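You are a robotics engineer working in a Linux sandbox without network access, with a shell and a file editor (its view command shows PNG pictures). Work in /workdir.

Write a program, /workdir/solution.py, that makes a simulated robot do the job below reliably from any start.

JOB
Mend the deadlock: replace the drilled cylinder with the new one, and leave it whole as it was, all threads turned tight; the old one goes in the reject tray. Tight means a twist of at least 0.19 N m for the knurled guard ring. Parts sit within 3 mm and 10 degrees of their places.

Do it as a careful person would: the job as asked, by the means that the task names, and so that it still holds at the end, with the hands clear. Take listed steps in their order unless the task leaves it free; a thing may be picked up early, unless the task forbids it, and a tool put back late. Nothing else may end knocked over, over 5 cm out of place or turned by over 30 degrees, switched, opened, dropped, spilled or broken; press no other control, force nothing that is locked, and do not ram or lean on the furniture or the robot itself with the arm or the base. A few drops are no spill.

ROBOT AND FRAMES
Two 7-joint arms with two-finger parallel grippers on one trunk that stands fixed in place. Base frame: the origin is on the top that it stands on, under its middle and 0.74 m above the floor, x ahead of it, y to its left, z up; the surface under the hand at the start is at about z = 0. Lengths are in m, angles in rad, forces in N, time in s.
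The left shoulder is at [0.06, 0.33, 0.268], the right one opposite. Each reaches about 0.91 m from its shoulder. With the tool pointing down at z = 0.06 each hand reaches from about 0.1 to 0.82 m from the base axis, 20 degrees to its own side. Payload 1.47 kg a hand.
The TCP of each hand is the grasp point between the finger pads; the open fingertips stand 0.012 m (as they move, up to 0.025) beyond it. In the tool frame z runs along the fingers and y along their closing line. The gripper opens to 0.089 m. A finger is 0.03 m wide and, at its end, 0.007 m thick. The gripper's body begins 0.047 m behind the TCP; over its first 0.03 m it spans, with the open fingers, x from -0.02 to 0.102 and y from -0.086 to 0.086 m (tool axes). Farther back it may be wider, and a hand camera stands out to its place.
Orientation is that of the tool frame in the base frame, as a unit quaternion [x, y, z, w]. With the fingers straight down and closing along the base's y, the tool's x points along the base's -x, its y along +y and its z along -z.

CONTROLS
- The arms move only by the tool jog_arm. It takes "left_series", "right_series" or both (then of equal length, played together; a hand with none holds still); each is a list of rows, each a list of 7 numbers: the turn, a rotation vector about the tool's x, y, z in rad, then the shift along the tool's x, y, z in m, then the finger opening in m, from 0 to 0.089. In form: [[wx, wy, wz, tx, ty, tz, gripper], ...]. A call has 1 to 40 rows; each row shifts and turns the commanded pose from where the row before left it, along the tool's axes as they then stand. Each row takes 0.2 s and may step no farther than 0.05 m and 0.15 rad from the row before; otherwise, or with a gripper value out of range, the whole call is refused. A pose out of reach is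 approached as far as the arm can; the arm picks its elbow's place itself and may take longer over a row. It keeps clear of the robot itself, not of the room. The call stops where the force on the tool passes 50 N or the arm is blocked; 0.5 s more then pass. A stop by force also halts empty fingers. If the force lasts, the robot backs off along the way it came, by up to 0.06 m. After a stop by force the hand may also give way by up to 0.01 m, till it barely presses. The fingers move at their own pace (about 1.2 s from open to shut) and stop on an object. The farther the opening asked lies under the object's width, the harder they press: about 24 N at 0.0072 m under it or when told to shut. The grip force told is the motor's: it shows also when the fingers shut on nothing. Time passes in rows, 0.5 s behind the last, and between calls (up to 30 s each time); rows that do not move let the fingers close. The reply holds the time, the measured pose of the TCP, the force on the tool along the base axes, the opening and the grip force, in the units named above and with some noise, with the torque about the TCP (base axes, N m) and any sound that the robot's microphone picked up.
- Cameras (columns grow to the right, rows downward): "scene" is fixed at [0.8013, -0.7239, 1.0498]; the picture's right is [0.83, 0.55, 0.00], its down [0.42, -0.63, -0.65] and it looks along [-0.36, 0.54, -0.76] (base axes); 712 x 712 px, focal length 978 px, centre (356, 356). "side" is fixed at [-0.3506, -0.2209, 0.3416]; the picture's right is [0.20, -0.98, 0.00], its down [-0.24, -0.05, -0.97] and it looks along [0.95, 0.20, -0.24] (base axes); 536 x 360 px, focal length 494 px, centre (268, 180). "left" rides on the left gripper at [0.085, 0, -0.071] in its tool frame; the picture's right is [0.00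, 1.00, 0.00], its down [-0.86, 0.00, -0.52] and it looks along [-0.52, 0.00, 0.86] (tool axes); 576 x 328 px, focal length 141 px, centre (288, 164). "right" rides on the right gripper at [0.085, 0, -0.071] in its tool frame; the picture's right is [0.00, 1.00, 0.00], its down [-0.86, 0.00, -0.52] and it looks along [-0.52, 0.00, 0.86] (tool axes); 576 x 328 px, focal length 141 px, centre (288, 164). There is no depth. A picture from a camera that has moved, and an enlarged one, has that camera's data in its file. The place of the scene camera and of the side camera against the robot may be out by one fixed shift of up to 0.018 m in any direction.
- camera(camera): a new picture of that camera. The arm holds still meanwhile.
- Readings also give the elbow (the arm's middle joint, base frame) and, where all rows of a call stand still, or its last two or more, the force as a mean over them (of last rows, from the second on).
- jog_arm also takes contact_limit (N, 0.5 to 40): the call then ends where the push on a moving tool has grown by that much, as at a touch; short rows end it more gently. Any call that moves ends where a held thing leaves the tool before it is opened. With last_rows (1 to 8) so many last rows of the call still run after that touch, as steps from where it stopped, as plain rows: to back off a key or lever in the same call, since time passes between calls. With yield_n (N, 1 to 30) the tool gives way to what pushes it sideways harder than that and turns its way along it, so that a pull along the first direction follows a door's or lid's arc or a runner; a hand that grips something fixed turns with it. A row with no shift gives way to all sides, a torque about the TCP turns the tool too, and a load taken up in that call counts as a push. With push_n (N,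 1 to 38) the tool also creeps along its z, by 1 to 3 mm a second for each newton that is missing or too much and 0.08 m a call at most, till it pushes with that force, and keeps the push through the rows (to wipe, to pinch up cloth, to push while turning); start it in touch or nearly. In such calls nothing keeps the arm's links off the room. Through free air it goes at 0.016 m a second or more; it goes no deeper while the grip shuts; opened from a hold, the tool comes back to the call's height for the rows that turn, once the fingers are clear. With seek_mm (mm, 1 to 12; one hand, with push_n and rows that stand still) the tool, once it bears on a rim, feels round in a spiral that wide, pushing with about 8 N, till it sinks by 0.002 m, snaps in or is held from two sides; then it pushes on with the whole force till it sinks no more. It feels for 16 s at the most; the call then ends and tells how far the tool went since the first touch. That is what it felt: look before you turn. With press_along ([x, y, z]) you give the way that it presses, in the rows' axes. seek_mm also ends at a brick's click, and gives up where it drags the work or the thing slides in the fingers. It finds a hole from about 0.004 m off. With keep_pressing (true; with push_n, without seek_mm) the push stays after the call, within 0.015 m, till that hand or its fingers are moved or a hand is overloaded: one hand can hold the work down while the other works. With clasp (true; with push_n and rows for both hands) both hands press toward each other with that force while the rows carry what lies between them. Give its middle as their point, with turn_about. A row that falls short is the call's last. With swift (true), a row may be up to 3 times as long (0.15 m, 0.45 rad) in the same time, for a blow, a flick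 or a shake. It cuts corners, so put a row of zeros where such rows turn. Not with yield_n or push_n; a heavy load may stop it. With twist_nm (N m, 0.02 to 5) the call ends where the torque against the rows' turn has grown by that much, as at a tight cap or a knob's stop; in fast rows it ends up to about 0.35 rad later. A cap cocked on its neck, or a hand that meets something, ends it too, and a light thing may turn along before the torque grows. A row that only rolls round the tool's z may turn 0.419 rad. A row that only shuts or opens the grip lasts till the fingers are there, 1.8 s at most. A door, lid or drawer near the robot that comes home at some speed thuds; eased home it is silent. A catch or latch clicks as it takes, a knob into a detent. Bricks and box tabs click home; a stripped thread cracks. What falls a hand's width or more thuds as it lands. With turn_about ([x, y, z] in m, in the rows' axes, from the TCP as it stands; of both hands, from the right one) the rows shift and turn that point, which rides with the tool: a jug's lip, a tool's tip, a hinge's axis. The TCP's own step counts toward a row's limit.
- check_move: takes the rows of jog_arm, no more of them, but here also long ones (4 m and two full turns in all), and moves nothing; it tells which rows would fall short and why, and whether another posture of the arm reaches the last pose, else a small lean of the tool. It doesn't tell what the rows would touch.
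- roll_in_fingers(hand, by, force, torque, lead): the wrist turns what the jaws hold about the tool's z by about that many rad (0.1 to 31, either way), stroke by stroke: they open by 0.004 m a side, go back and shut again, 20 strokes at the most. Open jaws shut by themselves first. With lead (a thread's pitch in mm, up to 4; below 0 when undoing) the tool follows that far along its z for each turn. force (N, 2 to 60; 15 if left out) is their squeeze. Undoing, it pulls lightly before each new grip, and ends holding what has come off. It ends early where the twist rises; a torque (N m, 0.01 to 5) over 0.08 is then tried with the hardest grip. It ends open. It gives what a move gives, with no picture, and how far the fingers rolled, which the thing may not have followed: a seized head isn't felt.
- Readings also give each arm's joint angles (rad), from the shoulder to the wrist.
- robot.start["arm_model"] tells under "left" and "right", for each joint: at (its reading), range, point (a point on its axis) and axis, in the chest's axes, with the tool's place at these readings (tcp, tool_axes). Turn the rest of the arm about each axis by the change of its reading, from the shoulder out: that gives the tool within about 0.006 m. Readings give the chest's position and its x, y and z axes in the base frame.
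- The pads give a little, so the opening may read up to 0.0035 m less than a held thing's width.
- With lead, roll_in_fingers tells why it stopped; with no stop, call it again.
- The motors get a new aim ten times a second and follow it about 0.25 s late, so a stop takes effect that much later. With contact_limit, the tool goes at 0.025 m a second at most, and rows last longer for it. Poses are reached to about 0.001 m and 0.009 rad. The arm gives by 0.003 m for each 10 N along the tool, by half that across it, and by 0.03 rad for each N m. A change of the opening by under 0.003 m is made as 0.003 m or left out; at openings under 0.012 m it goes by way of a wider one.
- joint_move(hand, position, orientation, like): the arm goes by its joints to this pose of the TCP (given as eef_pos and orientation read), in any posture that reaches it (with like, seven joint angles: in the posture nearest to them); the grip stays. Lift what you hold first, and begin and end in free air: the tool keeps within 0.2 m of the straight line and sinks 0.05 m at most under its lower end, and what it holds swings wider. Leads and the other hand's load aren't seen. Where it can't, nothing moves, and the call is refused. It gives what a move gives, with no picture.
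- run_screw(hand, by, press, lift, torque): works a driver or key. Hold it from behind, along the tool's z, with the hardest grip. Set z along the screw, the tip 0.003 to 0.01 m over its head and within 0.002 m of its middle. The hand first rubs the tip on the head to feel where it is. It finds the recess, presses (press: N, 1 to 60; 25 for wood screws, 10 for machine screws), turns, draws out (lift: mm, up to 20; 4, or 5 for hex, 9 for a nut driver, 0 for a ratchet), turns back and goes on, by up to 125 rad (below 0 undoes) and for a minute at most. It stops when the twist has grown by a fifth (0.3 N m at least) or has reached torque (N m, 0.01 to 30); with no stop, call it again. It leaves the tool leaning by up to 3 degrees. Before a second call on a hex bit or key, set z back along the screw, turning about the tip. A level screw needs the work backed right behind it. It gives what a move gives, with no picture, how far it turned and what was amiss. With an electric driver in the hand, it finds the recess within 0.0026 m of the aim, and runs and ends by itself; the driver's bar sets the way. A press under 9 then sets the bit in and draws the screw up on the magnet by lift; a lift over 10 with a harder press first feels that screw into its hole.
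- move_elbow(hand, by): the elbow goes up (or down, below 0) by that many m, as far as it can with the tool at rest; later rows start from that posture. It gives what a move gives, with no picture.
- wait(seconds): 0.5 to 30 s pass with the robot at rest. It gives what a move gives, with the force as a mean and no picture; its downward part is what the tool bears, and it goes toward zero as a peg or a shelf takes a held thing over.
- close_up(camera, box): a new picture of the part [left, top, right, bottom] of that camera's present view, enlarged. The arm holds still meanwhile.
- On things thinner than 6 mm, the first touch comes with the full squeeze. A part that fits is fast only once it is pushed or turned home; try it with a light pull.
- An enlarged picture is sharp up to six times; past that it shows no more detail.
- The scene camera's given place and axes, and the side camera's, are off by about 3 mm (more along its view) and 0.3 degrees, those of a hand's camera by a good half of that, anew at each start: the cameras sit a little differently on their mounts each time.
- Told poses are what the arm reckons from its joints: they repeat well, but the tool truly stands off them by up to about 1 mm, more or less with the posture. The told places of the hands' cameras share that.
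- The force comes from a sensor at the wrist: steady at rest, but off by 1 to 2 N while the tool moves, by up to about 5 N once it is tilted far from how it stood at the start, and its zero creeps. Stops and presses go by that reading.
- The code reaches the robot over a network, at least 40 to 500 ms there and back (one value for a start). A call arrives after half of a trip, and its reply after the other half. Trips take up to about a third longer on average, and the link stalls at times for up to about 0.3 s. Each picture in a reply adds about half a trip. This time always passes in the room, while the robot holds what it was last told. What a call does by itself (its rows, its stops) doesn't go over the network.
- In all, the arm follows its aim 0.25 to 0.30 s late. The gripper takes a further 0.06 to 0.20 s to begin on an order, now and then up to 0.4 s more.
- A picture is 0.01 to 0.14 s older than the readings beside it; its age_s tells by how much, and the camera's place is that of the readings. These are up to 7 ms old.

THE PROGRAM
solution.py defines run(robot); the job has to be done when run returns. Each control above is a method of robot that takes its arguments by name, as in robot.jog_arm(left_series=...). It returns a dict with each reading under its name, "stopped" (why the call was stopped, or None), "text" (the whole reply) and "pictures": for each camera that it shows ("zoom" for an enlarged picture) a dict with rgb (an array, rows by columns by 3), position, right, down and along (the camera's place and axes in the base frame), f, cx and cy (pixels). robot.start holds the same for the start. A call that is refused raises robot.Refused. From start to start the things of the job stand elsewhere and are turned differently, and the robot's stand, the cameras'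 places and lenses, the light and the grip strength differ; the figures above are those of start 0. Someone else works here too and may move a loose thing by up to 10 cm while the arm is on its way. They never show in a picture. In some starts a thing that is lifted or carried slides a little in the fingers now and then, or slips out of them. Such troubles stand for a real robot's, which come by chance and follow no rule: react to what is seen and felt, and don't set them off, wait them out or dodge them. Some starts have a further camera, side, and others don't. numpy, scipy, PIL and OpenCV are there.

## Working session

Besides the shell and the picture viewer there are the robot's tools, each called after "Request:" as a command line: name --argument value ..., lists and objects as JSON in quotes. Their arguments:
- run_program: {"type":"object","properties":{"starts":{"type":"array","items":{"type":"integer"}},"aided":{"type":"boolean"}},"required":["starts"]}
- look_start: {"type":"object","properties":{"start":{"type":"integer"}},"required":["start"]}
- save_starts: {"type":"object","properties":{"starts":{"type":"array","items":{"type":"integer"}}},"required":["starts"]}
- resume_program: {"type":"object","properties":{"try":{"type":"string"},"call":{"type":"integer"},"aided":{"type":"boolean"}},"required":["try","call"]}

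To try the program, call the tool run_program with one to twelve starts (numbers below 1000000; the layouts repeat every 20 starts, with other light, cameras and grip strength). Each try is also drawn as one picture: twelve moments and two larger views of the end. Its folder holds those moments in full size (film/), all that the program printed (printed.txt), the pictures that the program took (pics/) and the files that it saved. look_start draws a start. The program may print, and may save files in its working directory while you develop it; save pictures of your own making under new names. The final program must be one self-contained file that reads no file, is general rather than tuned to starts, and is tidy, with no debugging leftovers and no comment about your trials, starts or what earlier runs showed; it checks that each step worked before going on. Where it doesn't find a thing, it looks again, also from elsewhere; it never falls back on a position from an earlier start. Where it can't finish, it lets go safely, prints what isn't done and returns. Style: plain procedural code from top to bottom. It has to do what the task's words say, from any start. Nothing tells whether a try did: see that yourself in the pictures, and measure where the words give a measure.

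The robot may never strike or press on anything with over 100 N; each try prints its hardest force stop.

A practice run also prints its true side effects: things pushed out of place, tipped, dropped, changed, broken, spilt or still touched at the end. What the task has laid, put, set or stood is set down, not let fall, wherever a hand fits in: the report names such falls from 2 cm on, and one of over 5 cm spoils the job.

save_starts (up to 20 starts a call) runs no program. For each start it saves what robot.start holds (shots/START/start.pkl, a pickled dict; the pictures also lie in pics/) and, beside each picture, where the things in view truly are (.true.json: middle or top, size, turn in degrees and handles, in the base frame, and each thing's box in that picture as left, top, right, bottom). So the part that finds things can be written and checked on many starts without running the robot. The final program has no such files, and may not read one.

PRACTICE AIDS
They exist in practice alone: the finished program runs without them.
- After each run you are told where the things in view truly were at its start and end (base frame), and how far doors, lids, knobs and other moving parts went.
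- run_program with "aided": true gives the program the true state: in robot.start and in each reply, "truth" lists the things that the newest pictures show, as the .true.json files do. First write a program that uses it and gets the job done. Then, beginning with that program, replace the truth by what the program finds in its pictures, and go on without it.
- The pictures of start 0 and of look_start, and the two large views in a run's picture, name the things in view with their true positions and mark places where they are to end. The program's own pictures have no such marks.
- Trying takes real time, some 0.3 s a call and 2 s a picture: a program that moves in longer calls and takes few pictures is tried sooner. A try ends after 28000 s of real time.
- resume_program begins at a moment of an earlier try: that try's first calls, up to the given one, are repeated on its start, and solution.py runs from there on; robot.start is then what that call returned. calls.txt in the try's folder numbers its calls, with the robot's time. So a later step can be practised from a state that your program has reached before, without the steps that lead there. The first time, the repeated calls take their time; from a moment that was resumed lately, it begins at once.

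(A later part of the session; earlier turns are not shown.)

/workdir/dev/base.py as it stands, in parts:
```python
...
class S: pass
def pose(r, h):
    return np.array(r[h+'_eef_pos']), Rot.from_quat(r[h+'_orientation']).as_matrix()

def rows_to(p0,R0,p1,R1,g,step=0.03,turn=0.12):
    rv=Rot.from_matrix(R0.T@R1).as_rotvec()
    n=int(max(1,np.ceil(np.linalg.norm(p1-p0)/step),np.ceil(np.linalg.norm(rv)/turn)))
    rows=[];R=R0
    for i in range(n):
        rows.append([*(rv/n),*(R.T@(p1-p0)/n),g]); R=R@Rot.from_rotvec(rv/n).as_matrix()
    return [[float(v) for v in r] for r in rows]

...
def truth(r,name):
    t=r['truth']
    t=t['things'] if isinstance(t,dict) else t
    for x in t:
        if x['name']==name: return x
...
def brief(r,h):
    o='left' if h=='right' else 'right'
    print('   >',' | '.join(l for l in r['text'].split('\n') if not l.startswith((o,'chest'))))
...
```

View /workdir/pics/m.png

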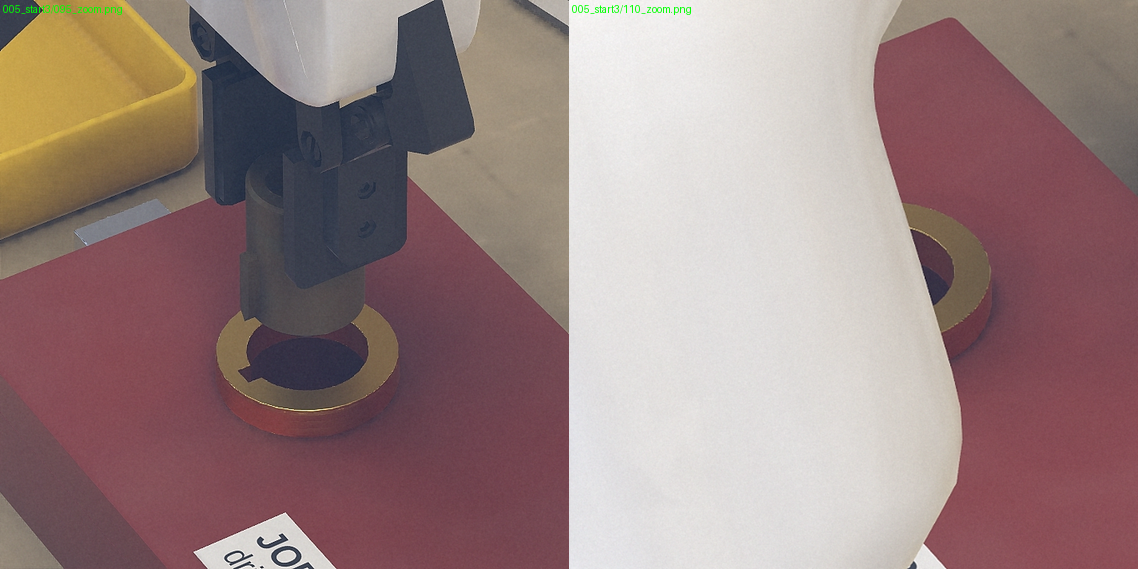

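View /workdir/pics/m2.png

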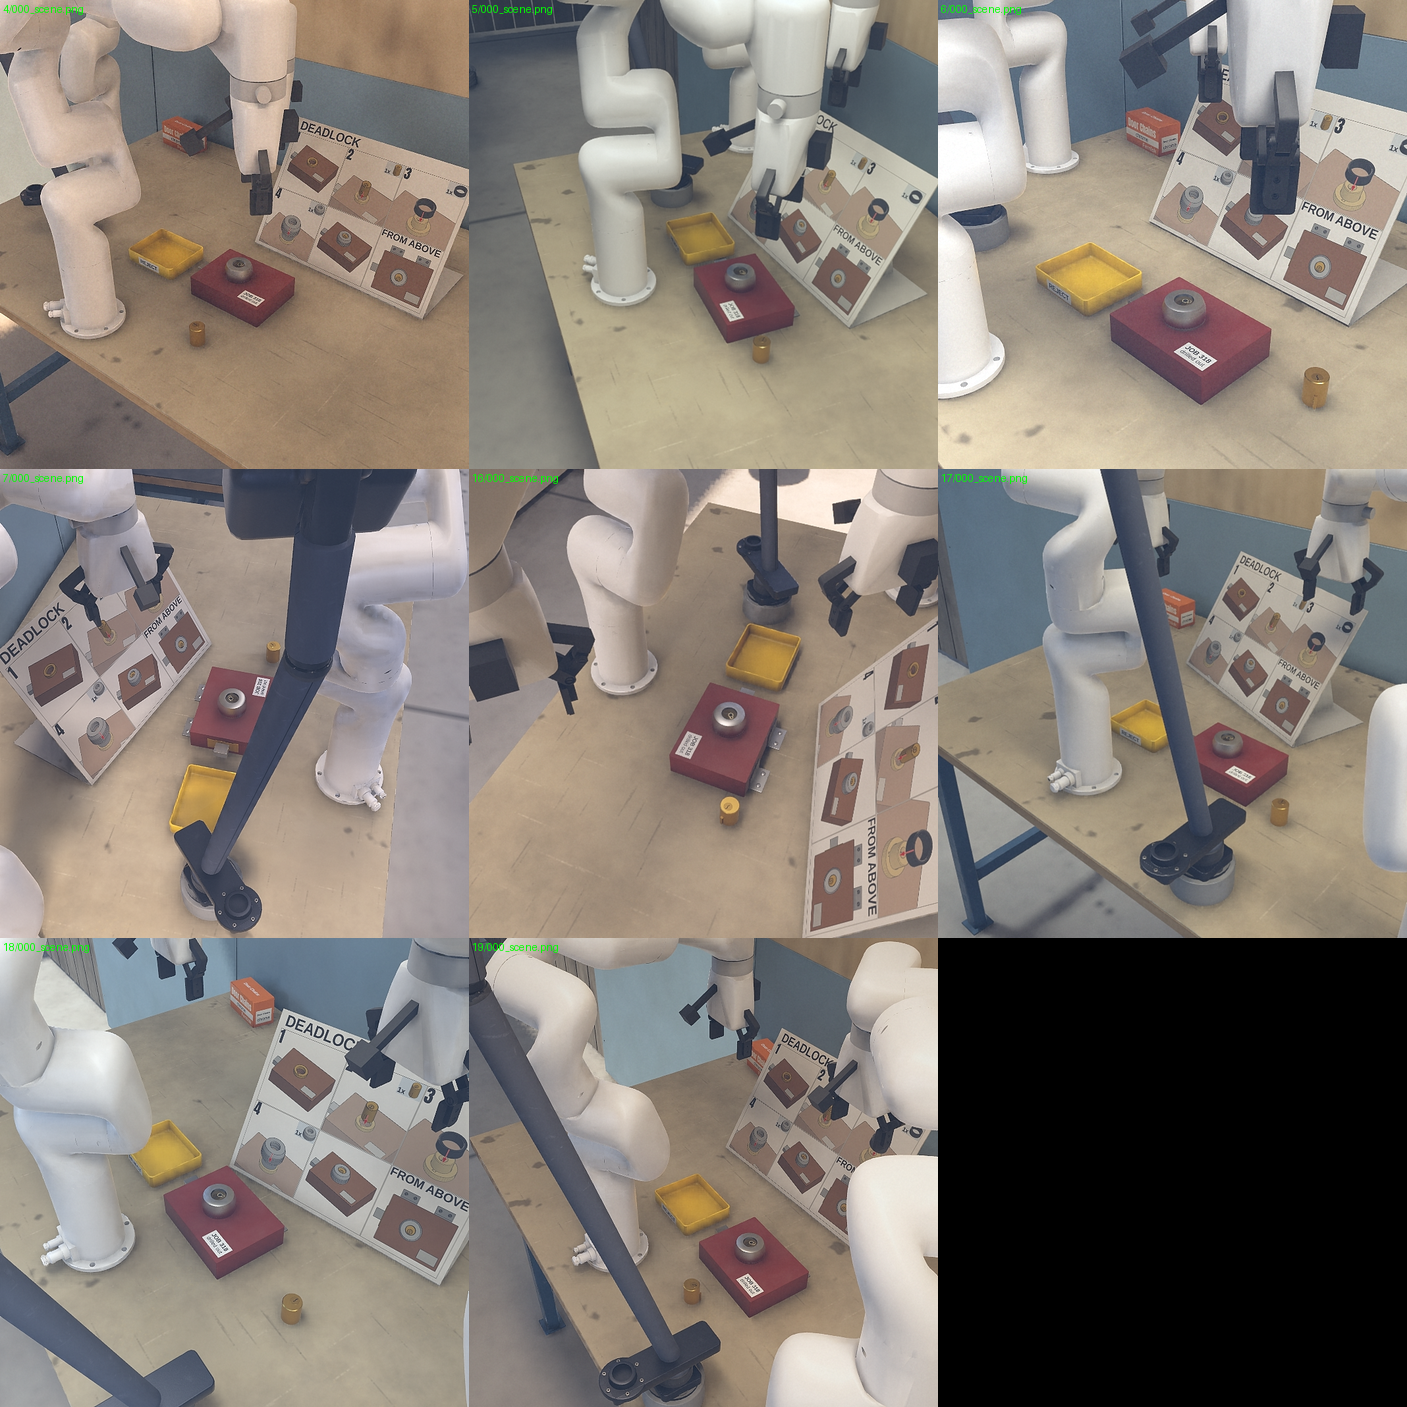

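```bash
cd /workdir; cat > dev/kin.py <<'EOF'
import numpy as np, pickle
from scipy.spatial.transform import Rotation as Rot
from scipy.optimize import least_squares
st=pickle.load(open('/workdir/shots/0/start.pkl','rb'))
def down(yaw): return Rot.from_euler('z', yaw).as_matrix() @ np.diag([-1.0, 1.0, -1.0])
def fk(m,q,chest=np.array([0,0,0.268])):
    R=np.eye(3);t=np.zeros(3);pts=[];ax=[]
    for i in range(7):
        a=np.array(m['axis'][i]);a/=np.linalg.norm(a);p=np.array(m['point'][i])
        pts.append(R@p+t+chest);ax.append(R@a)
        Ri=Rot.from_rotvec(a*(q[i]-m['at'][i])).as_matrix()
        t=t+R@(p-Ri@p);R=R@Ri
    return R@np.array(m['tcp'])+t+chest,R@np.array(m['tool_axes']).T,np.array(pts),np.array(ax)
if __name__=='__main__':
    np.set_printoptions(precision=4,suppress=True)
    for h in('left','right'):
        m=st['arm_model'][h]
        p,R,pts,ax=fk(m,np.zeros(7)); print(h,p,'\n',R,'\n',pts,'\n',ax)
    m=st['arm_model']['right']
    print(fk(m,[1.986, -1.412, -1.363, 2.63, -1.314, 1.531, -2.44])[:2])
    for h,sy in(('right',-0.33),('left',0.33)):
      m=st['arm_model'][h]; lo,hi=np.array(m['range']).T
      for z in (0.025,0.055,0.08,0.12,0.2):
        for r in (0.1,0.12,0.14,0.16,0.18,0.2,0.22,0.25):
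            best=None
            def f(x):
                q=np.array([0,x[0],0,x[1],0,x[2],0]);p,R,_,_=fk(m,q)
                return [p[0]-0.06-r,p[2]-z,R[0,2]]
            s=least_squares(f,[-0.4,2.9,0.6]); print(h,z,r,s.x,round(s.cost,8))
      break
    for s in range(20):
        d=pickle.load(open(f'/workdir/shots/{s}/start.pkl','rb')); print(s,d['left_joint angles'],d['right_joint angles'])
EOF
python3 dev/kin.py
```

```text
left [-0.0409  0.3299  1.1503] 
 [[-1.     -0.0001 -0.0001]
 [ 0.0001 -1.     -0.0001]
 [-0.0001 -0.0001  1.    ]] 
 [[ 0.06    0.33    0.268 ]
 [ 0.06    0.33    0.268 ]
 [ 0.06    0.33    0.5611]
 [ 0.1125  0.33    0.5611]
 [ 0.0351  0.3301  0.9035]
 [ 0.0351  0.3301  0.9035]
 [-0.0409  0.33    1.0005]] 
 [[ 0.      0.     -1.    ]
 [ 0.      1.      0.    ]
 [ 0.0001 -0.     -1.    ]
 [ 0.      1.     -0.    ]
 [ 0.0001 -0.     -1.    ]
 [ 0.      1.     -0.    ]
 [ 0.0001  0.0001 -1.    ]]
right [-0.0411 -0.33    1.1504] 
 [[-1.     -0.0001  0.    ]
 [ 0.0001 -1.      0.0001]
 [ 0.      0.0001  1.    ]] 
 [[ 0.06   -0.33    0.268 ]
 [ 0.06   -0.33    0.268 ]
 [ 0.06   -0.33    0.561 ]
 [ 0.1125 -0.3301  0.561 ]
 [ 0.035  -0.33    0.9035]
 [ 0.035  -0.33    0.9035]
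 [-0.041  -0.33    1.0006]] 
 [[ 0.      0.      1.    ]
 [ 0.0001  1.      0.    ]
 [-0.0001 -0.      1.    ]
 [ 0.      1.      0.    ]
 [-0.0001 -0.      1.    ]
 [ 0.0001  1.     -0.    ]
 [ 0.      0.0001  1.    ]]
(array([ 0.3336, -0.161 ,  0.0851]), array([[-0.7077, -0.7065,  0.0014],
       [-0.7065,  0.7077,  0.0015],
       [-0.002 ,  0.0001, -1.    ]]))
right 0.025 0.1 [-1.9165  3.5415  1.5236] 0.00040123
right 0.025 0.12 [-1.8379  3.5415  1.4402] 4.135e-05
right 0.025 0.14 [-1.1685  3.4325  0.8776] 0.0
right 0.025 0.16 [-0.8083  3.3408  0.6091] 0.0
right 0.025 0.18 [-0.6101  3.2648  0.4869] 0.0
right 0.025 0.2 [-0.4731  3.1938  0.4209] 0.0
right 0.025 0.22 [-0.3676  3.1251  0.3841] 0.0
right 0.025 0.25 [-0.2421  3.0237  0.36  ] 0.0
right 0.055 0.1 [-2.6945  3.5415  2.2969] 6.948e-05
right 0.055 0.12 [-2.1133  3.4962  1.7587] 0.0
right 0.055 0.14 [-1.4176  3.3907  1.1685] 0.0
right 0.055 0.16 [-1.0749  3.3152  0.9012] 0.0
right 0.055 0.18 [-0.8492  3.2456  0.7451] 0.0
right 0.055 0.2 [-0.684   3.1783  0.6473] 0.0
right 0.055 0.22 [-0.5545  3.1119  0.5842] 0.0
right 0.055 0.25 [-0.4007  3.0129  0.5294] 0.0
right 0.08 0.1 [-3.5578  3.6475  3.0519] 0.0
right 0.08 0.12 [-1.8415  3.3857  1.5973] 0.0
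right 0.08 0.14 [-1.4738  3.3293  1.286 ] 0.0
right 0.08 0.16 [-1.1963  3.2702  1.0677] 0.0
right 0.08 0.18 [-0.9839  3.2097  0.9158] 0.0
right 0.08 0.2 [-0.8162  3.1483  0.8095] 0.0
right 0.08 0.22 [-0.6792  3.086   0.7348] 0.0
right 0.08 0.25 [-0.5125  2.9913  0.6627] 0.0
right 0.12 0.1 [-4.2382  3.8098  3.5699] 0.0
right 0.12 0.12 [-1.6951  3.2497  1.587 ] 0.0
right 0.12 0.14 [-1.4759  3.2158  1.4017] 0.0
right 0.12 0.16 [-1.2779  3.1741  1.2453] 0.0
right 0.12 0.18 [-1.1038  3.127   1.1184] 0.0
right 0.12 0.2 [-0.9521  3.0758  1.0179] 0.0
right 0.12 0.22 [-0.8196  3.0216  0.9395] 0.0
right 0.12 0.25 [-0.6493  2.9361  0.8548] 0.0
right 0.2 0.1 [-1.635   3.002   1.7746] 0.0
right 0.2 0.12 [-1.5144  2.9895  1.6664] 0.0
right 0.2 0.14 [-1.3927  2.9702  1.5641] 0.0
right 0.2 0.16 [-1.2725  2.9445  1.4696] 0.0
right 0.2 0.18 [-1.156   2.9133  1.3843] 0.0
right 0.2 0.2 [-1.0444  2.8771  1.3089] 0.0
right 0.2 0.22 [-0.9383  2.8366  1.2434] 0.0
right 0.2 0.25 [-0.7901  2.7688  1.1629] 0.0
0 [0.473, -0.106, 0.035, 2.028, 0.003, 1.222, -2.635] [1.325, -0.698, -0.744, 2.138, -0.45, 1.557, -2.424]
1 [0.717, 0.065, 0.133, 1.82, -0.009, 1.255, -2.286] [-1.019, -0.543, 0.511, 2.196, 0.257, 1.435, 2.534]
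2 [0.513, 0.208, 0.243, 1.504, -0.049, 1.436, -2.384] [-0.937, -0.351, 0.288, 2.149, 0.099, 1.333, 2.45]
3 [0.658, 0.234, 0.093, 1.393, -0.021, 1.513, -2.393] [-0.958, -0.634, 0.34, 2.196, 0.199, 1.552, 2.459]
4 [0.515, 0.241, 0.248, 1.723, -0.065, 1.185, -2.361] [-1.012, -0.496, 0.339, 2.077, 0.159, 1.534, 2.426]
5 [0.841, 0.136, 0.047, 1.501, -0.007, 1.504, -2.251] [-1.018, -0.482, 0.518, 2.121, 0.232, 1.452, 2.564]
6 [0.85, 0.112, 0.031, 1.721, -0.003, 1.309, -2.258] [-1.154, -0.333, 0.565, 1.955, 0.176, 1.473, 2.512]
7 [0.82, -0.075, 0.141, 1.728, 0.01, 1.489, -2.182] [-1.037, -0.48, 0.447, 2.129, 0.202, 1.454, 2.484]
8 [0.483, 0.162, 0.232, 1.518, -0.038, 1.466, -2.424] [-1.049, -0.349, 0.374, 1.965, 0.126, 1.503, 2.438]
9 [0.831, 0.15, 0.075, 1.529, -0.012, 1.464, -2.234] [-1.04, -0.389, 0.4, 2.018, 0.148, 1.485, 2.461]
10 [-0.646, -0.672, 0.309, 2.283, 0.19, 1.508, 2.726] [0.707, 0.279, 0.079, 1.552, -0.023, 1.312, -2.351]
11 [-0.962, -0.951, 0.468, 2.587, 0.379, 1.459, 2.421] [0.794, 0.098, 0.082, 1.693, -0.007, 1.349, -2.264]
12 [-0.946, -0.377, 0.501, 2.182, 0.185, 1.3, 2.616] [0.702, 0.264, 0.075, 1.573, -0.021, 1.306, -2.363]
13 [-1.206, -0.396, 0.66, 2.098, 0.246, 1.367, 2.505] [0.606, 0.218, 0.148, 1.496, -0.033, 1.429, -2.388]
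14 [-0.688, -0.361, 0.152, 2.22, 0.056, 1.279, 2.581] [-1.009, -0.559, 0.808, 2.199, 0.401, 1.368, 2.772]
15 [-0.789, -0.614, 0.239, 2.173, 0.138, 1.571, 2.55] [0.52, 0.154, 0.187, 1.552, -0.03, 1.44, -2.433]
16 [0.845, 0.141, 0.056, 1.593, -0.007, 1.407, -2.238] [-1.089, -0.349, 0.517, 1.963, 0.171, 1.487, 2.529]
17 [-0.953, -0.483, 0.414, 2.258, 0.194, 1.333, 2.515] [0.75, 0.335, 0.075, 1.401, -0.024, 1.405, -2.318]
18 [-0.904, -0.4, 0.251, 2.236, 0.103, 1.295, 2.44] [0.764, 0.063, 0.084, 1.641, -0.005, 1.438, -2.292]
19 [-0.565, -0.454, 0.201, 2.234, 0.089, 1.351, 2.737] [0.82, 0.113, 0.063, 1.6, -0.007, 1.426, -2.257]
```

```bash
cd /workdir; cat > dev/t1.py <<'EOF'
import sys; sys.path.insert(0,'dev')
from kin import *
import json
np.set_printoptions(precision=3,suppress=True,linewidth=160)
def T(s):
    d={}
    for c in('scene','left','right','side'):
        for t in json.load(open(f'shots/{s}/pics/000_{c}.true.json'))['things']: d[t['name']]=t
    return d
for s in range(20):
    t=T(s); out=[]
    for h,b in(('L',(0.06,0.33)),('R',(0.06,-0.33))):
        out.append(h+' '+' '.join('%.3f'%np.hypot(*(np.array(t[n].get('centre',t[n].get('top')))[:2]-b)) for n in('knurled guard ring','door scrap','new cylinder')))
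    L=np.array(t['knurled guard ring']['centre'][:2]);y=np.radians(t['knurled guard ring']['yaw']);M=np.array([[np.cos(y),np.sin(y)],[-np.sin(y),np.cos(y)]])
    print(s,' | '.join(out),'new',M@(np.array(t['new cylinder']['centre'][:2])-L),'leaf',M@(np.array(t['leaflet']['centre'][:2])-L),t['leaflet']['yaw']-np.degrees(y))
m=st['arm_model']['right']
for z in (0.025,0.055,0.08,0.12,0.2):
    for r in (0.6,0.65,0.7,0.72,0.74,0.76):
        def f(x):
            q=np.array([0,x[0],0,x[1],0,x[2],0]);p,R,_,_=fk(m,q)
            return [p[0]-0.06-r,p[2]-z,R[0,2]]
        s=least_squares(f,[0.6,1.4,1.0]); print(z,r,s.x,round(s.cost,8),end=' | ')
    print()
# sideways elbow
for z in (0.025,0.07):
  for r in (0.14,0.16,0.18,0.2,0.22):
    o=[]
    for q3 in (0,0.5,1.0,1.3,1.6,1.9):
        def f(x):
            q=np.array([x[0],x[1],q3,x[2],x[3],x[4],0]);p,R,_,_=fk(m,q)
            return [p[0]-0.06-r,p[1]+0.33,p[2]-z,R[0,2],R[1,2]]
        s=least_squares(f,[-q3*0.7,-0.8,3.0,q3,0.9]); o.append('%.2f/%.2f%s'%(s.x[2],s.x[1],'' if s.cost<1e-9 else '!'))
    print(z,r,o)
EOF
python3 dev/t1.py
```

```text
0 L 0.545 0.429 0.659 | R 0.480 0.334 0.443 new [ 0.027 -0.13 ] leaf [0.086 0.271] -20.0
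1 L 0.586 0.411 0.768 | R 0.252 0.268 0.305 new [ 0.172 -0.06 ] leaf [0.124 0.245] -12.0
2 L 0.586 0.411 0.728 | R 0.252 0.268 0.300 new [ 0.14  -0.031] leaf [0.028 0.212] -3.0
3 L 0.586 0.411 0.746 | R 0.252 0.268 0.373 new [0.18  0.033] leaf [0.006 0.288] 10.0
4 L 0.680 0.498 0.778 | R 0.298 0.238 0.218 new [ 0.03  -0.166] leaf [0.129 0.255] -2.0
5 L 0.652 0.481 0.795 | R 0.228 0.201 0.318 new [ 0.146 -0.023] leaf [-0.081  0.216] 9.0
6 L 0.680 0.498 0.846 | R 0.298 0.238 0.453 new [0.183 0.037] leaf [-0.076  0.288] -1.0
7 L 0.586 0.411 0.775 | R 0.252 0.268 0.326 new [ 0.186 -0.045] leaf [0.021 0.245] -17.0
8 L 0.680 0.498 0.933 | R 0.298 0.238 0.420 new [ 0.227 -0.117] leaf [0.074 0.228] -17.0
9 L 0.680 0.498 0.843 | R 0.298 0.238 0.506 new [0.193 0.107] leaf [0.101 0.305] -5.0
10 L 0.230 0.198 0.286 | R 0.563 0.753 0.411 new [ 0.134 -0.08 ] leaf [-0.017  0.289] 8.0
11 L 0.262 0.186 0.385 | R 0.516 0.705 0.306 new [ 0.191 -0.088] leaf [-0.09   0.226] -2.0
12 L 0.206 0.221 0.260 | R 0.610 0.802 0.411 new [ 0.173 -0.13 ] leaf [-0.048  0.25 ] 20.0
13 L 0.262 0.186 0.386 | R 0.516 0.705 0.317 new [ 0.187 -0.069] leaf [0.078 0.228] 14.0
14 L 0.228 0.136 0.411 | R 0.500 0.693 0.328 new [0.196 0.025] leaf [-0.103  0.306] 18.0
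15 L 0.262 0.186 0.339 | R 0.516 0.705 0.372 new [ 0.132 -0.058] leaf [0.051 0.3  ] -14.0
16 L 0.586 0.411 0.701 | R 0.252 0.268 0.365 new [0.139 0.055] leaf [0.049 0.262] 12.0
17 L 0.262 0.186 0.365 | R 0.516 0.705 0.348 new [ 0.159 -0.056] leaf [-0.116  0.298] -18.0
18 L 0.206 0.221 0.343 | R 0.610 0.802 0.413 new [ 0.21  -0.007] leaf [0.067 0.242] 17.0
19 L 0.262 0.186 0.196 | R 0.516 0.705 0.478 new [ 0.006 -0.127] leaf [-0.134  0.281] 4.0
0.025 0.6 [0.692 1.667 0.782] 0.0 | 0.025 0.65 [0.856 1.374 0.911] 0.0 | 0.025 0.7 [1.085 0.958 1.099] 0.0 | 0.025 0.72 [1.254 0.647 1.241] 0.0 | 0.025 0.74 [1.388 0.4   1.35 ] 0.00010702 | 0.025 0.76 [1.389 0.4   1.345] 0.00057961 | 
0.055 0.6 [0.638 1.661 0.842] 0.0 | 0.055 0.65 [0.807 1.368 0.966] 0.0 | 0.055 0.7 [1.042 0.948 1.152] 0.0 | 0.055 0.72 [1.22  0.624 1.298] 0.0 | 0.055 0.74 [1.343 0.4   1.395] 0.00011926 | 0.055 0.76 [1.345 0.4   1.388] 0.00060635 | 
0.08 0.6 [0.598 1.649 0.895] 0.0 | 0.08 0.65 [0.772 1.354 1.016] 0.0 | 0.08 0.7 [1.014 0.926 1.201] 0.0 | 0.08 0.72 [1.212 0.567 1.362] 0.0 | 0.08 0.74 [1.305 0.4   1.432] 0.00014661 | 0.08 0.76 [1.308 0.4   1.424] 0.00066408 | 
0.12 0.6 [0.541 1.618 0.983] 0.0 | 0.12 0.65 [0.724 1.317 1.101] 0.0 | 0.12 0.7 [0.986 0.863 1.293] 0.0 | 0.12 0.72 [1.241 0.4   1.5  ] 3.17e-06 | 0.12 0.74 [1.246 0.4   1.49 ] 0.00023501 | 0.12 0.76 [1.251 0.4   1.481] 0.00083462 | 
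0.2 0.6 [0.463 1.502 1.177] 0.0 | 0.2 0.65 [0.671 1.175 1.297] 0.0 | 0.2 0.7 [1.114 0.4   1.627] 2e-08 | 0.2 0.72 [1.123 0.4   1.614] 0.00017699 | 0.2 0.74 [1.131 0.4   1.602] 0.0007029 | 0.2 0.76 [1.138 0.4   1.59 ] 0.00157995 | 
0.025 0.14 ['3.43/-1.17', '3.42/-1.15', '3.37/-1.21', '3.35/-1.38', '3.34/-1.67', '3.07/0.76']
0.025 0.16 ['3.34/-0.81', '3.32/-0.81', '3.27/-0.94', '3.24/-1.21', '3.23/-1.69', '3.15/0.04!']
0.025 0.18 ['3.26/-0.61', '3.24/-0.63', '3.19/-0.77', '3.16/-1.06', '3.14/-1.72', '3.11/-0.04!']
0.025 0.2 ['3.19/-0.47', '3.17/-0.49', '3.13/-0.63', '3.09/-0.91', '3.07/-1.77', '3.06/-0.09!']
0.025 0.22 ['3.13/-0.37', '3.11/-0.39', '3.07/-0.51', '3.03/-0.77', '2.99/-1.83', '3.02/-0.11!']
0.07 0.14 ['3.36/-1.46', '3.34/-1.48', '3.29/-1.68', '3.24/-2.07', '3.17/-3.53', '3.09/1.59']
0.07 0.16 ['3.29/-1.16', '3.27/-1.19', '3.22/-1.44', '3.17/-1.94', '3.14/-3.08', '3.00/1.36']
0.07 0.18 ['3.23/-0.94', '3.21/-0.98', '3.15/-1.25', '3.10/-1.82', '2.99/-3.69!', '3.10/-0.05!']
0.07 0.2 ['3.16/-0.77', '3.14/-0.82', '3.09/-1.07', '3.04/-1.69', '3.13/-3.14', '3.05/-0.10!']
0.07 0.22 ['3.10/-0.63', '3.08/-0.68', '3.03/-0.92', '2.97/-1.54', '3.10/-3.14!', '3.00/-0.10!']
```

```bash
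cd /workdir; cat >> dev/base.py <<'EOF'
BASE={'left':np.array([0.06,0.33]),'right':np.array([0.06,-0.33])}
def wrap(a): return (a+np.pi)%(2*np.pi)-np.pi
def heading(h,p): return np.arctan2(p[1]-BASE[h][1],p[0]-BASE[h][0])
def yaw_of(R): return np.arctan2(R[1,1],R[0,1])-np.pi/2
def play(robot,h,poses,g,**k):
    p0,R0=pose(S.r,h); rows=[]
    for p,R in poses:
        rows+=rows_to(p0,R0,p,R,g,0.045,0.14); p0,R0=p,R
    for i in range(0,len(rows),40):
        S.r=robot.jog_arm(**{h+'_series':rows[i:i+40]},**k)
    p2,R2=pose(S.r,h)
    print('play',h,np.round(p,4),'err',np.round((p2-p)*1000,1),np.round(Rot.from_matrix(R2@R.T).as_rotvec(),3),S.r['stopped'],'q',S.r[h+'_joint angles'],'elbow',S.r[h+'_elbow'])
def swing(robot,h,p1,rho1,g,tilt=0.0):
    """rho: 0 with the camera on the far side."""
    p0,R0=pose(S.r,h); p1=np.array(p1,float)
    q7=S.r[h+'_joint angles'][6]*(-1 if h=='right' else 1)
    rho0=q7+wrap(yaw_of(R0)-heading(h,p0)-np.pi-q7)
    a0,a1=heading(h,p0),heading(h,p1);r0,r1=np.hypot(*(p0[:2]-BASE[h])),np.hypot(*(p1[:2]-BASE[h]))
    n=int(max(1,np.ceil(max(abs(a1-a0)*max(r0,r1),abs(r1-r0),abs(p1[2]-p0[2]))/0.028),np.ceil(abs(a1+rho1-a0-rho0)/0.13)))
    poses=[]
    for i in range(1,n+1):
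        t=i/n;a=a0+(a1-a0)*t;r=r0+(r1-r0)*t
        T=Rot.from_rotvec(tilt*t*np.array([-np.sin(a),np.cos(a),0])).as_matrix()
        poses.append((np.array([*(BASE[h]+r*np.array([np.cos(a),np.sin(a)])),p0[2]+(p1[2]-p0[2])*t]),T@down(a+np.pi+rho0+(rho1-rho0)*t)))
    play(robot,h,poses,g)
def stow(robot,h):
    p,R=pose(S.r,h)
    play(robot,h,[(np.array([p[0],p[1],0.40]),R)],0.089)
    s=1 if h=='left' else -1
    q7=S.r[h+'_joint angles'][6]*s
    swing(robot,h,[0.06+0.35*np.cos(1.2),s*(0.33+0.35*np.sin(1.2)),0.40],np.sign(q7)*2.0,0.089)
EOF
cat dev/base.py > solution.py; cat >> solution.py <<'EOF'
def run(robot):
    S.r=robot.start
    L=np.array(truth(robot.start,'knurled guard ring')['centre']); T=np.array(truth(robot.start,'door scrap')['top'])
    up=lambda p,z: np.array([p[0],p[1],z])
    stow(robot,'right')
    h='left'
    swing(robot,h,up(L,0.3),0.0,0.089)
    swing(robot,h,up(L,0.12),0.0,0.089)
    swing(robot,h,up(L,0.07),0.0,0.089)
    for rho in(1.5,2.6,0,-1.5,-2.6,0):
        swing(robot,h,up(L,0.07),rho,0.089)
    swing(robot,h,up(L,0.12),0.0,0.089)
    for d in [0,0,0.0002,0.0002,0.0002,0.0002,-0.0002,-0.0002,-0.0002,-0.0002,0.001,-0.001,0.005,-0.005,0.005,-0.005,0]:
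        S.r=robot.jog_arm(left_series=[[0,0,0,d,0,0,0.089]]); p,R=pose(S.r,h); print(d,p,np.round(Rot.from_matrix(R@down(heading(h,L)+np.pi).T).as_rotvec(),4))
    S.r=robot.move_elbow(hand=h,by=0.2); brief(S.r,h)
    swing(robot,h,up(T,0.14),0.0,0.089,tilt=0.35)
    p,R=pose(S.r,h)
    play(robot,h,[(up(T,0.055),R)],0.089)
    play(robot,h,[(up(T,0.2),R)],0.089)
    play(robot,h,[(up(L,0.2),down(heading(h,L)+np.pi))],0.089)
    stow(robot,'left')
    h='right'
    swing(robot,h,up(L,0.35),0.0,0.089)
    swing(robot,h,up(L,0.07),0.0,0.089)
    for rho in(1.5,2.6,0,-1.5,-2.6,0):
        swing(robot,h,up(L,0.07),rho,0.089)
    swing(robot,h,up(L,0.14),0.0,0.089)
    swing(robot,h,up(T,0.14),0.0,0.089,tilt=-0.35)
    p,R=pose(S.r,h)
    play(robot,h,[(up(T,0.06),R)],0.089)
    print(robot.check_move(right_series=[[0,0,0,0,0,-0.1,0.089],[0,0,0,0.3,0,0,0.089]]))
EOF
```

```text
(no output)
```

Request:
run_program --starts '[12,14]' --aided true

```text
start 12: the program ran to its end; ended at 102 s after 49 calls; force stops 0; side effects: none; picture: runs/006_start12/film.png
truly, at the start (base frame, m): new cylinder middle [0.12, 0.077, 0.02], turned 102.0 degrees; knurled guard ring middle [0.25, 0.25, 0.059], turned -90.0 degrees; drilled cylinder middle [0.248, 0.25, 0.05], turned -90.0 degrees; door scrap top [0.245, 0.45, 0.004], turned -90.0 degrees; leaflet middle [0.5, 0.298, 0.133], turned -70.0 degrees; reject tray middle [0.245, 0.45, 0.015], turned -90.0 degrees
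truly, at the end (base frame, m): new cylinder middle [0.12, 0.077, 0.02], turned 102.0 degrees; knurled guard ring middle [0.25, 0.25, 0.059], turned -90.0 degrees; drilled cylinder middle [0.248, 0.25, 0.05], turned -90.0 degrees; door scrap top [0.245, 0.45, 0.004], turned -90.0 degrees; reject tray middle [0.245, 0.45, 0.015], turned -90.0 degrees; leaflet middle [0.5, 0.298, 0.133], turned -70.0 degrees
6, 1.335, -0.173, 1.337, 0.096] elbow [0.144, -0.1651, 0.5011]
play right [0.25 0.25 0.07] err [ -3.7  -0.8 178.6] [-3.00e-03 -1.00e-03 -2.59e+00] None q [1.0, 0.503, 0.36, 1.335, -0.173, 1.337, 0.096] elbow [0.144, -0.1651, 0.5011]
play right [0.25 0.25 0.07] err [ -3.6  -1.  177.3] [-0.001  0.002  0.01 ] None q [1.0, 0.503, 0.358, 1.339, -0.173, 1.333, 0.096] elbow [0.144, -0.1651, 0.5011]
play right [0.25 0.25 0.07] err [0.6 0.6 0.1] [ 0.004 -0.    -0.005] None q [1.218, 0.648, 0.044, 1.6, -0.033, 0.89, 1.524] elbow [0.1329, -0.124, 0.4701]
play right [0.25 0.25 0.07] err [ 0.1  0.1 -0.4] [-0.002 -0.003  0.   ] None q [1.386, 0.656, -0.162, 1.595, 0.122, 0.902, 2.527] elbow [0.1089, -0.1159, 0.469]
play right [0.25 0.25 0.07] err [-0.4 -0.  -0.1] [-0.003  0.    -0.   ] None q [0.983, 0.677, 0.34, 1.592, -0.267, 0.92, 0.162] elbow [0.1691, -0.1349, 0.4652]
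play right [0.25 0.25 0.14] err [ 0.5 -0.6 -0.4] [-0.003  0.    -0.003] None q [0.969, 0.583, 0.367, 1.534, -0.229, 1.068, 0.14] elbow [0.159, -0.1528, 0.4858]
play right [0.245 0.45  0.14 ] err [-1.7 -0.9  0.7] [0.002 0.003 0.005] None q [1.29, 1.312, 0.295, 0.337, -0.3, 1.152, 0.049] elbow [0.1271, -0.0411, 0.2938]
play right [0.245 0.45  0.06 ] err [-1.   0.2 76.8] [ 0.006 -0.    -0.001] None q [1.283, 1.293, 0.288, 0.387, -0.293, 1.121, 0.054] elbow [0.1299, -0.042, 0.3001]
{'stopped': None, 'text': 'right hand would fall short: row 2 (row 2: the arm is stretched; short by 0.284 m and 0.0 rad; no clear posture reaches the last pose from here)', 'right hand would fall short': 'row 2 (row 2: the arm is stretched; short by 0.284 m and 0.0 rad; no clear posture reaches the last pose from here)', 'truth': [{'name': 'new cylinder', 'centre': [0.12, 0.077, 0.02], 'size': [0.029, 0.032, 0.04], 'yaw': 102.0, 'tilt': 0, 'foot_top_z': [0.0, 0.04]}, {'name': 'knurled guard ring', 'centre': [0.25, 0.25, 0.059], 'size': [0.057, 0.057, 0.029], 'yaw': -90.0, 'tilt': 0, 'foot_top_z': [0.044, 0.073]}, {'name': 'drilled cylinder', 'centre': [0.248, 0.25, 0.05], 'size': [0.029, 0.032, 0.04], 'yaw': -90.0, 'tilt': 0, 'foot_top_z': [0.03, 0.07]}, {'name': 'door scrap', 'top': [0.245, 0.45, 0.004], 'size': [0.124, 0.104], 'yaw': -90.0}, {'name': 'reject tray', 'centre': [0.245, 0.45, 0.015], 'size': [0.13, 0.11, 0.03], 'yaw': -90.0, 'tilt': 0, 'foot_top_z': [0.0, 0.03]}, {'name': 'leaflet', 'centre': [0.5, 0.298, 0.133], 'size': [0.42, 0.193, 0.265], 'yaw': -70.0, 'tilt': 0, 'foot_top_z': [0.0, 0.265]}], 'pictures': {}}

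start 14: the program ran to its end; ended at 110 s after 49 calls; force stops 0; side effects: none; picture: runs/006_start14/film.png
truly, at the start (base frame, m): new cylinder middle [0.225, -0.046, 0.02], turned -5.0 degrees; knurled guard ring middle [0.2, 0.15, 0.059], turned -90.0 degrees; drilled cylinder middle [0.198, 0.15, 0.05], turned -90.0 degrees; door scrap top [0.195, 0.35, 0.004], turned -90.0 degrees; door viewer box middle [0.655, -0.4, 0.04], turned -83.0 degrees; leaflet middle [0.506, 0.253, 0.133], turned -72.0 degrees; reject tray middle [0.195, 0.35, 0.015], turned -90.0 degrees; door chain box middle [0.655, 0.71, 0.035], turned -97.0 degrees
truly, at the end (base frame, m): new cylinder middle [0.225, -0.046, 0.02], turned -5.0 degrees; knurled guard ring middle [0.2, 0.15, 0.059], turned -90.0 degrees; drilled cylinder middle [0.198, 0.15, 0.05], turned -90.0 degrees; door scrap top [0.195, 0.35, 0.004], turned -90.0 degrees; reject tray middle [0.195, 0.35, 0.015], turned -90.0 degrees; leaflet middle [0.506, 0.253, 0.133], turned -72.0 degrees
, 2.056, -0.867, 0.96, -0.916] elbow [0.2559, -0.237, 0.4721]
play right [0.2  0.15 0.07] err [ 0.8 -0.1 -0.7] [ 0.002  0.001 -0.003] None q [0.148, 0.899, 1.302, 2.037, -1.019, 1.084, -1.932] elbow [0.288, -0.2449, 0.4401]
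play right [0.2  0.15 0.07] err [ 0.7  0.4 -1. ] [-0.003  0.    -0.003] None q [0.396, 0.546, 0.946, 2.075, -0.611, 0.827, 0.424] elbow [0.2082, -0.2219, 0.5019]
play right [0.2  0.15 0.07] err [-0.4 -0.1  0. ] [ 0.     0.002 -0.001] None q [0.66, 0.407, 0.651, 2.103, -0.361, 0.74, 1.756] elbow [0.163, -0.21, 0.521]
play right [0.2  0.15 0.07] err [0.2 0.1 1.3] [ 0.    -0.003  0.   ] None q [0.833, 0.363, 0.469, 2.107, -0.248, 0.723, 2.775] elbow [0.142, -0.205, 0.525]
play right [0.2  0.15 0.07] err [ 0.3 -0.1 -1.4] [-0.    -0.003  0.003] None q [0.4, 0.541, 0.941, 2.082, -0.607, 0.817, 0.419] elbow [0.2069, -0.222, 0.5028]
play right [0.2  0.15 0.14] err [-0.7 -0.9  0.1] [ 0.003 -0.     0.   ] None q [0.286, 0.396, 1.084, 2.044, -0.433, 0.949, 0.309] elbow [0.1771, -0.247, 0.5289]
play right [0.195 0.35  0.14 ] err [  5.3 -69.9  -0.5] [-0.124  0.032 -0.031] None q [0.606, 0.667, 0.902, 1.716, -0.689, 0.848, 0.422] elbow [0.2071, -0.178, 0.4779]
play right [0.195 0.35  0.06 ] err [  5.5 -70.1  79.8] [ 0.001 -0.001 -0.001] None q [0.604, 0.665, 0.902, 1.717, -0.689, 0.846, 0.422] elbow [0.207, -0.1789, 0.4779]
{'stopped': None, 'text': 'right hand would fall short: row 2 (row 2: the arm is stretched; short by 0.161 m and 0.0 rad; no clear posture reaches the last pose from here)', 'right hand would fall short': 'row 2 (row 2: the arm is stretched; short by 0.161 m and 0.0 rad; no clear posture reaches the last pose from here)', 'truth': [{'name': 'new cylinder', 'centre': [0.225, -0.046, 0.02], 'size': [0.029, 0.032, 0.04], 'yaw': -5.0, 'tilt': 0, 'foot_top_z': [0.0, 0.04]}, {'name': 'knurled guard ring', 'centre': [0.2, 0.15, 0.059], 'size': [0.057, 0.057, 0.029], 'yaw': -90.0, 'tilt': 0, 'foot_top_z': [0.044, 0.073]}, {'name': 'drilled cylinder', 'centre': [0.198, 0.15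, 0.05], 'size': [0.029, 0.032, 0.04], 'yaw': -90.0, 'tilt': 0, 'foot_top_z': [0.03, 0.07]}, {'name': 'door scrap', 'top': [0.195, 0.35, 0.004], 'size': [0.124, 0.104], 'yaw': -90.0}, {'name': 'reject tray', 'centre': [0.195, 0.35, 0.015], 'size': [0.13, 0.11, 0.03], 'yaw': -90.0, 'tilt': 0, 'foot_top_z': [0.0, 0.03]}, {'name': 'leaflet', 'centre': [0.506, 0.253, 0.133], 'size': [0.42, 0.193, 0.265], 'yaw': -72.0, 'tilt': 0, 'foot_top_z': [0.0, 0.265]}], 'pictures': {}}
```

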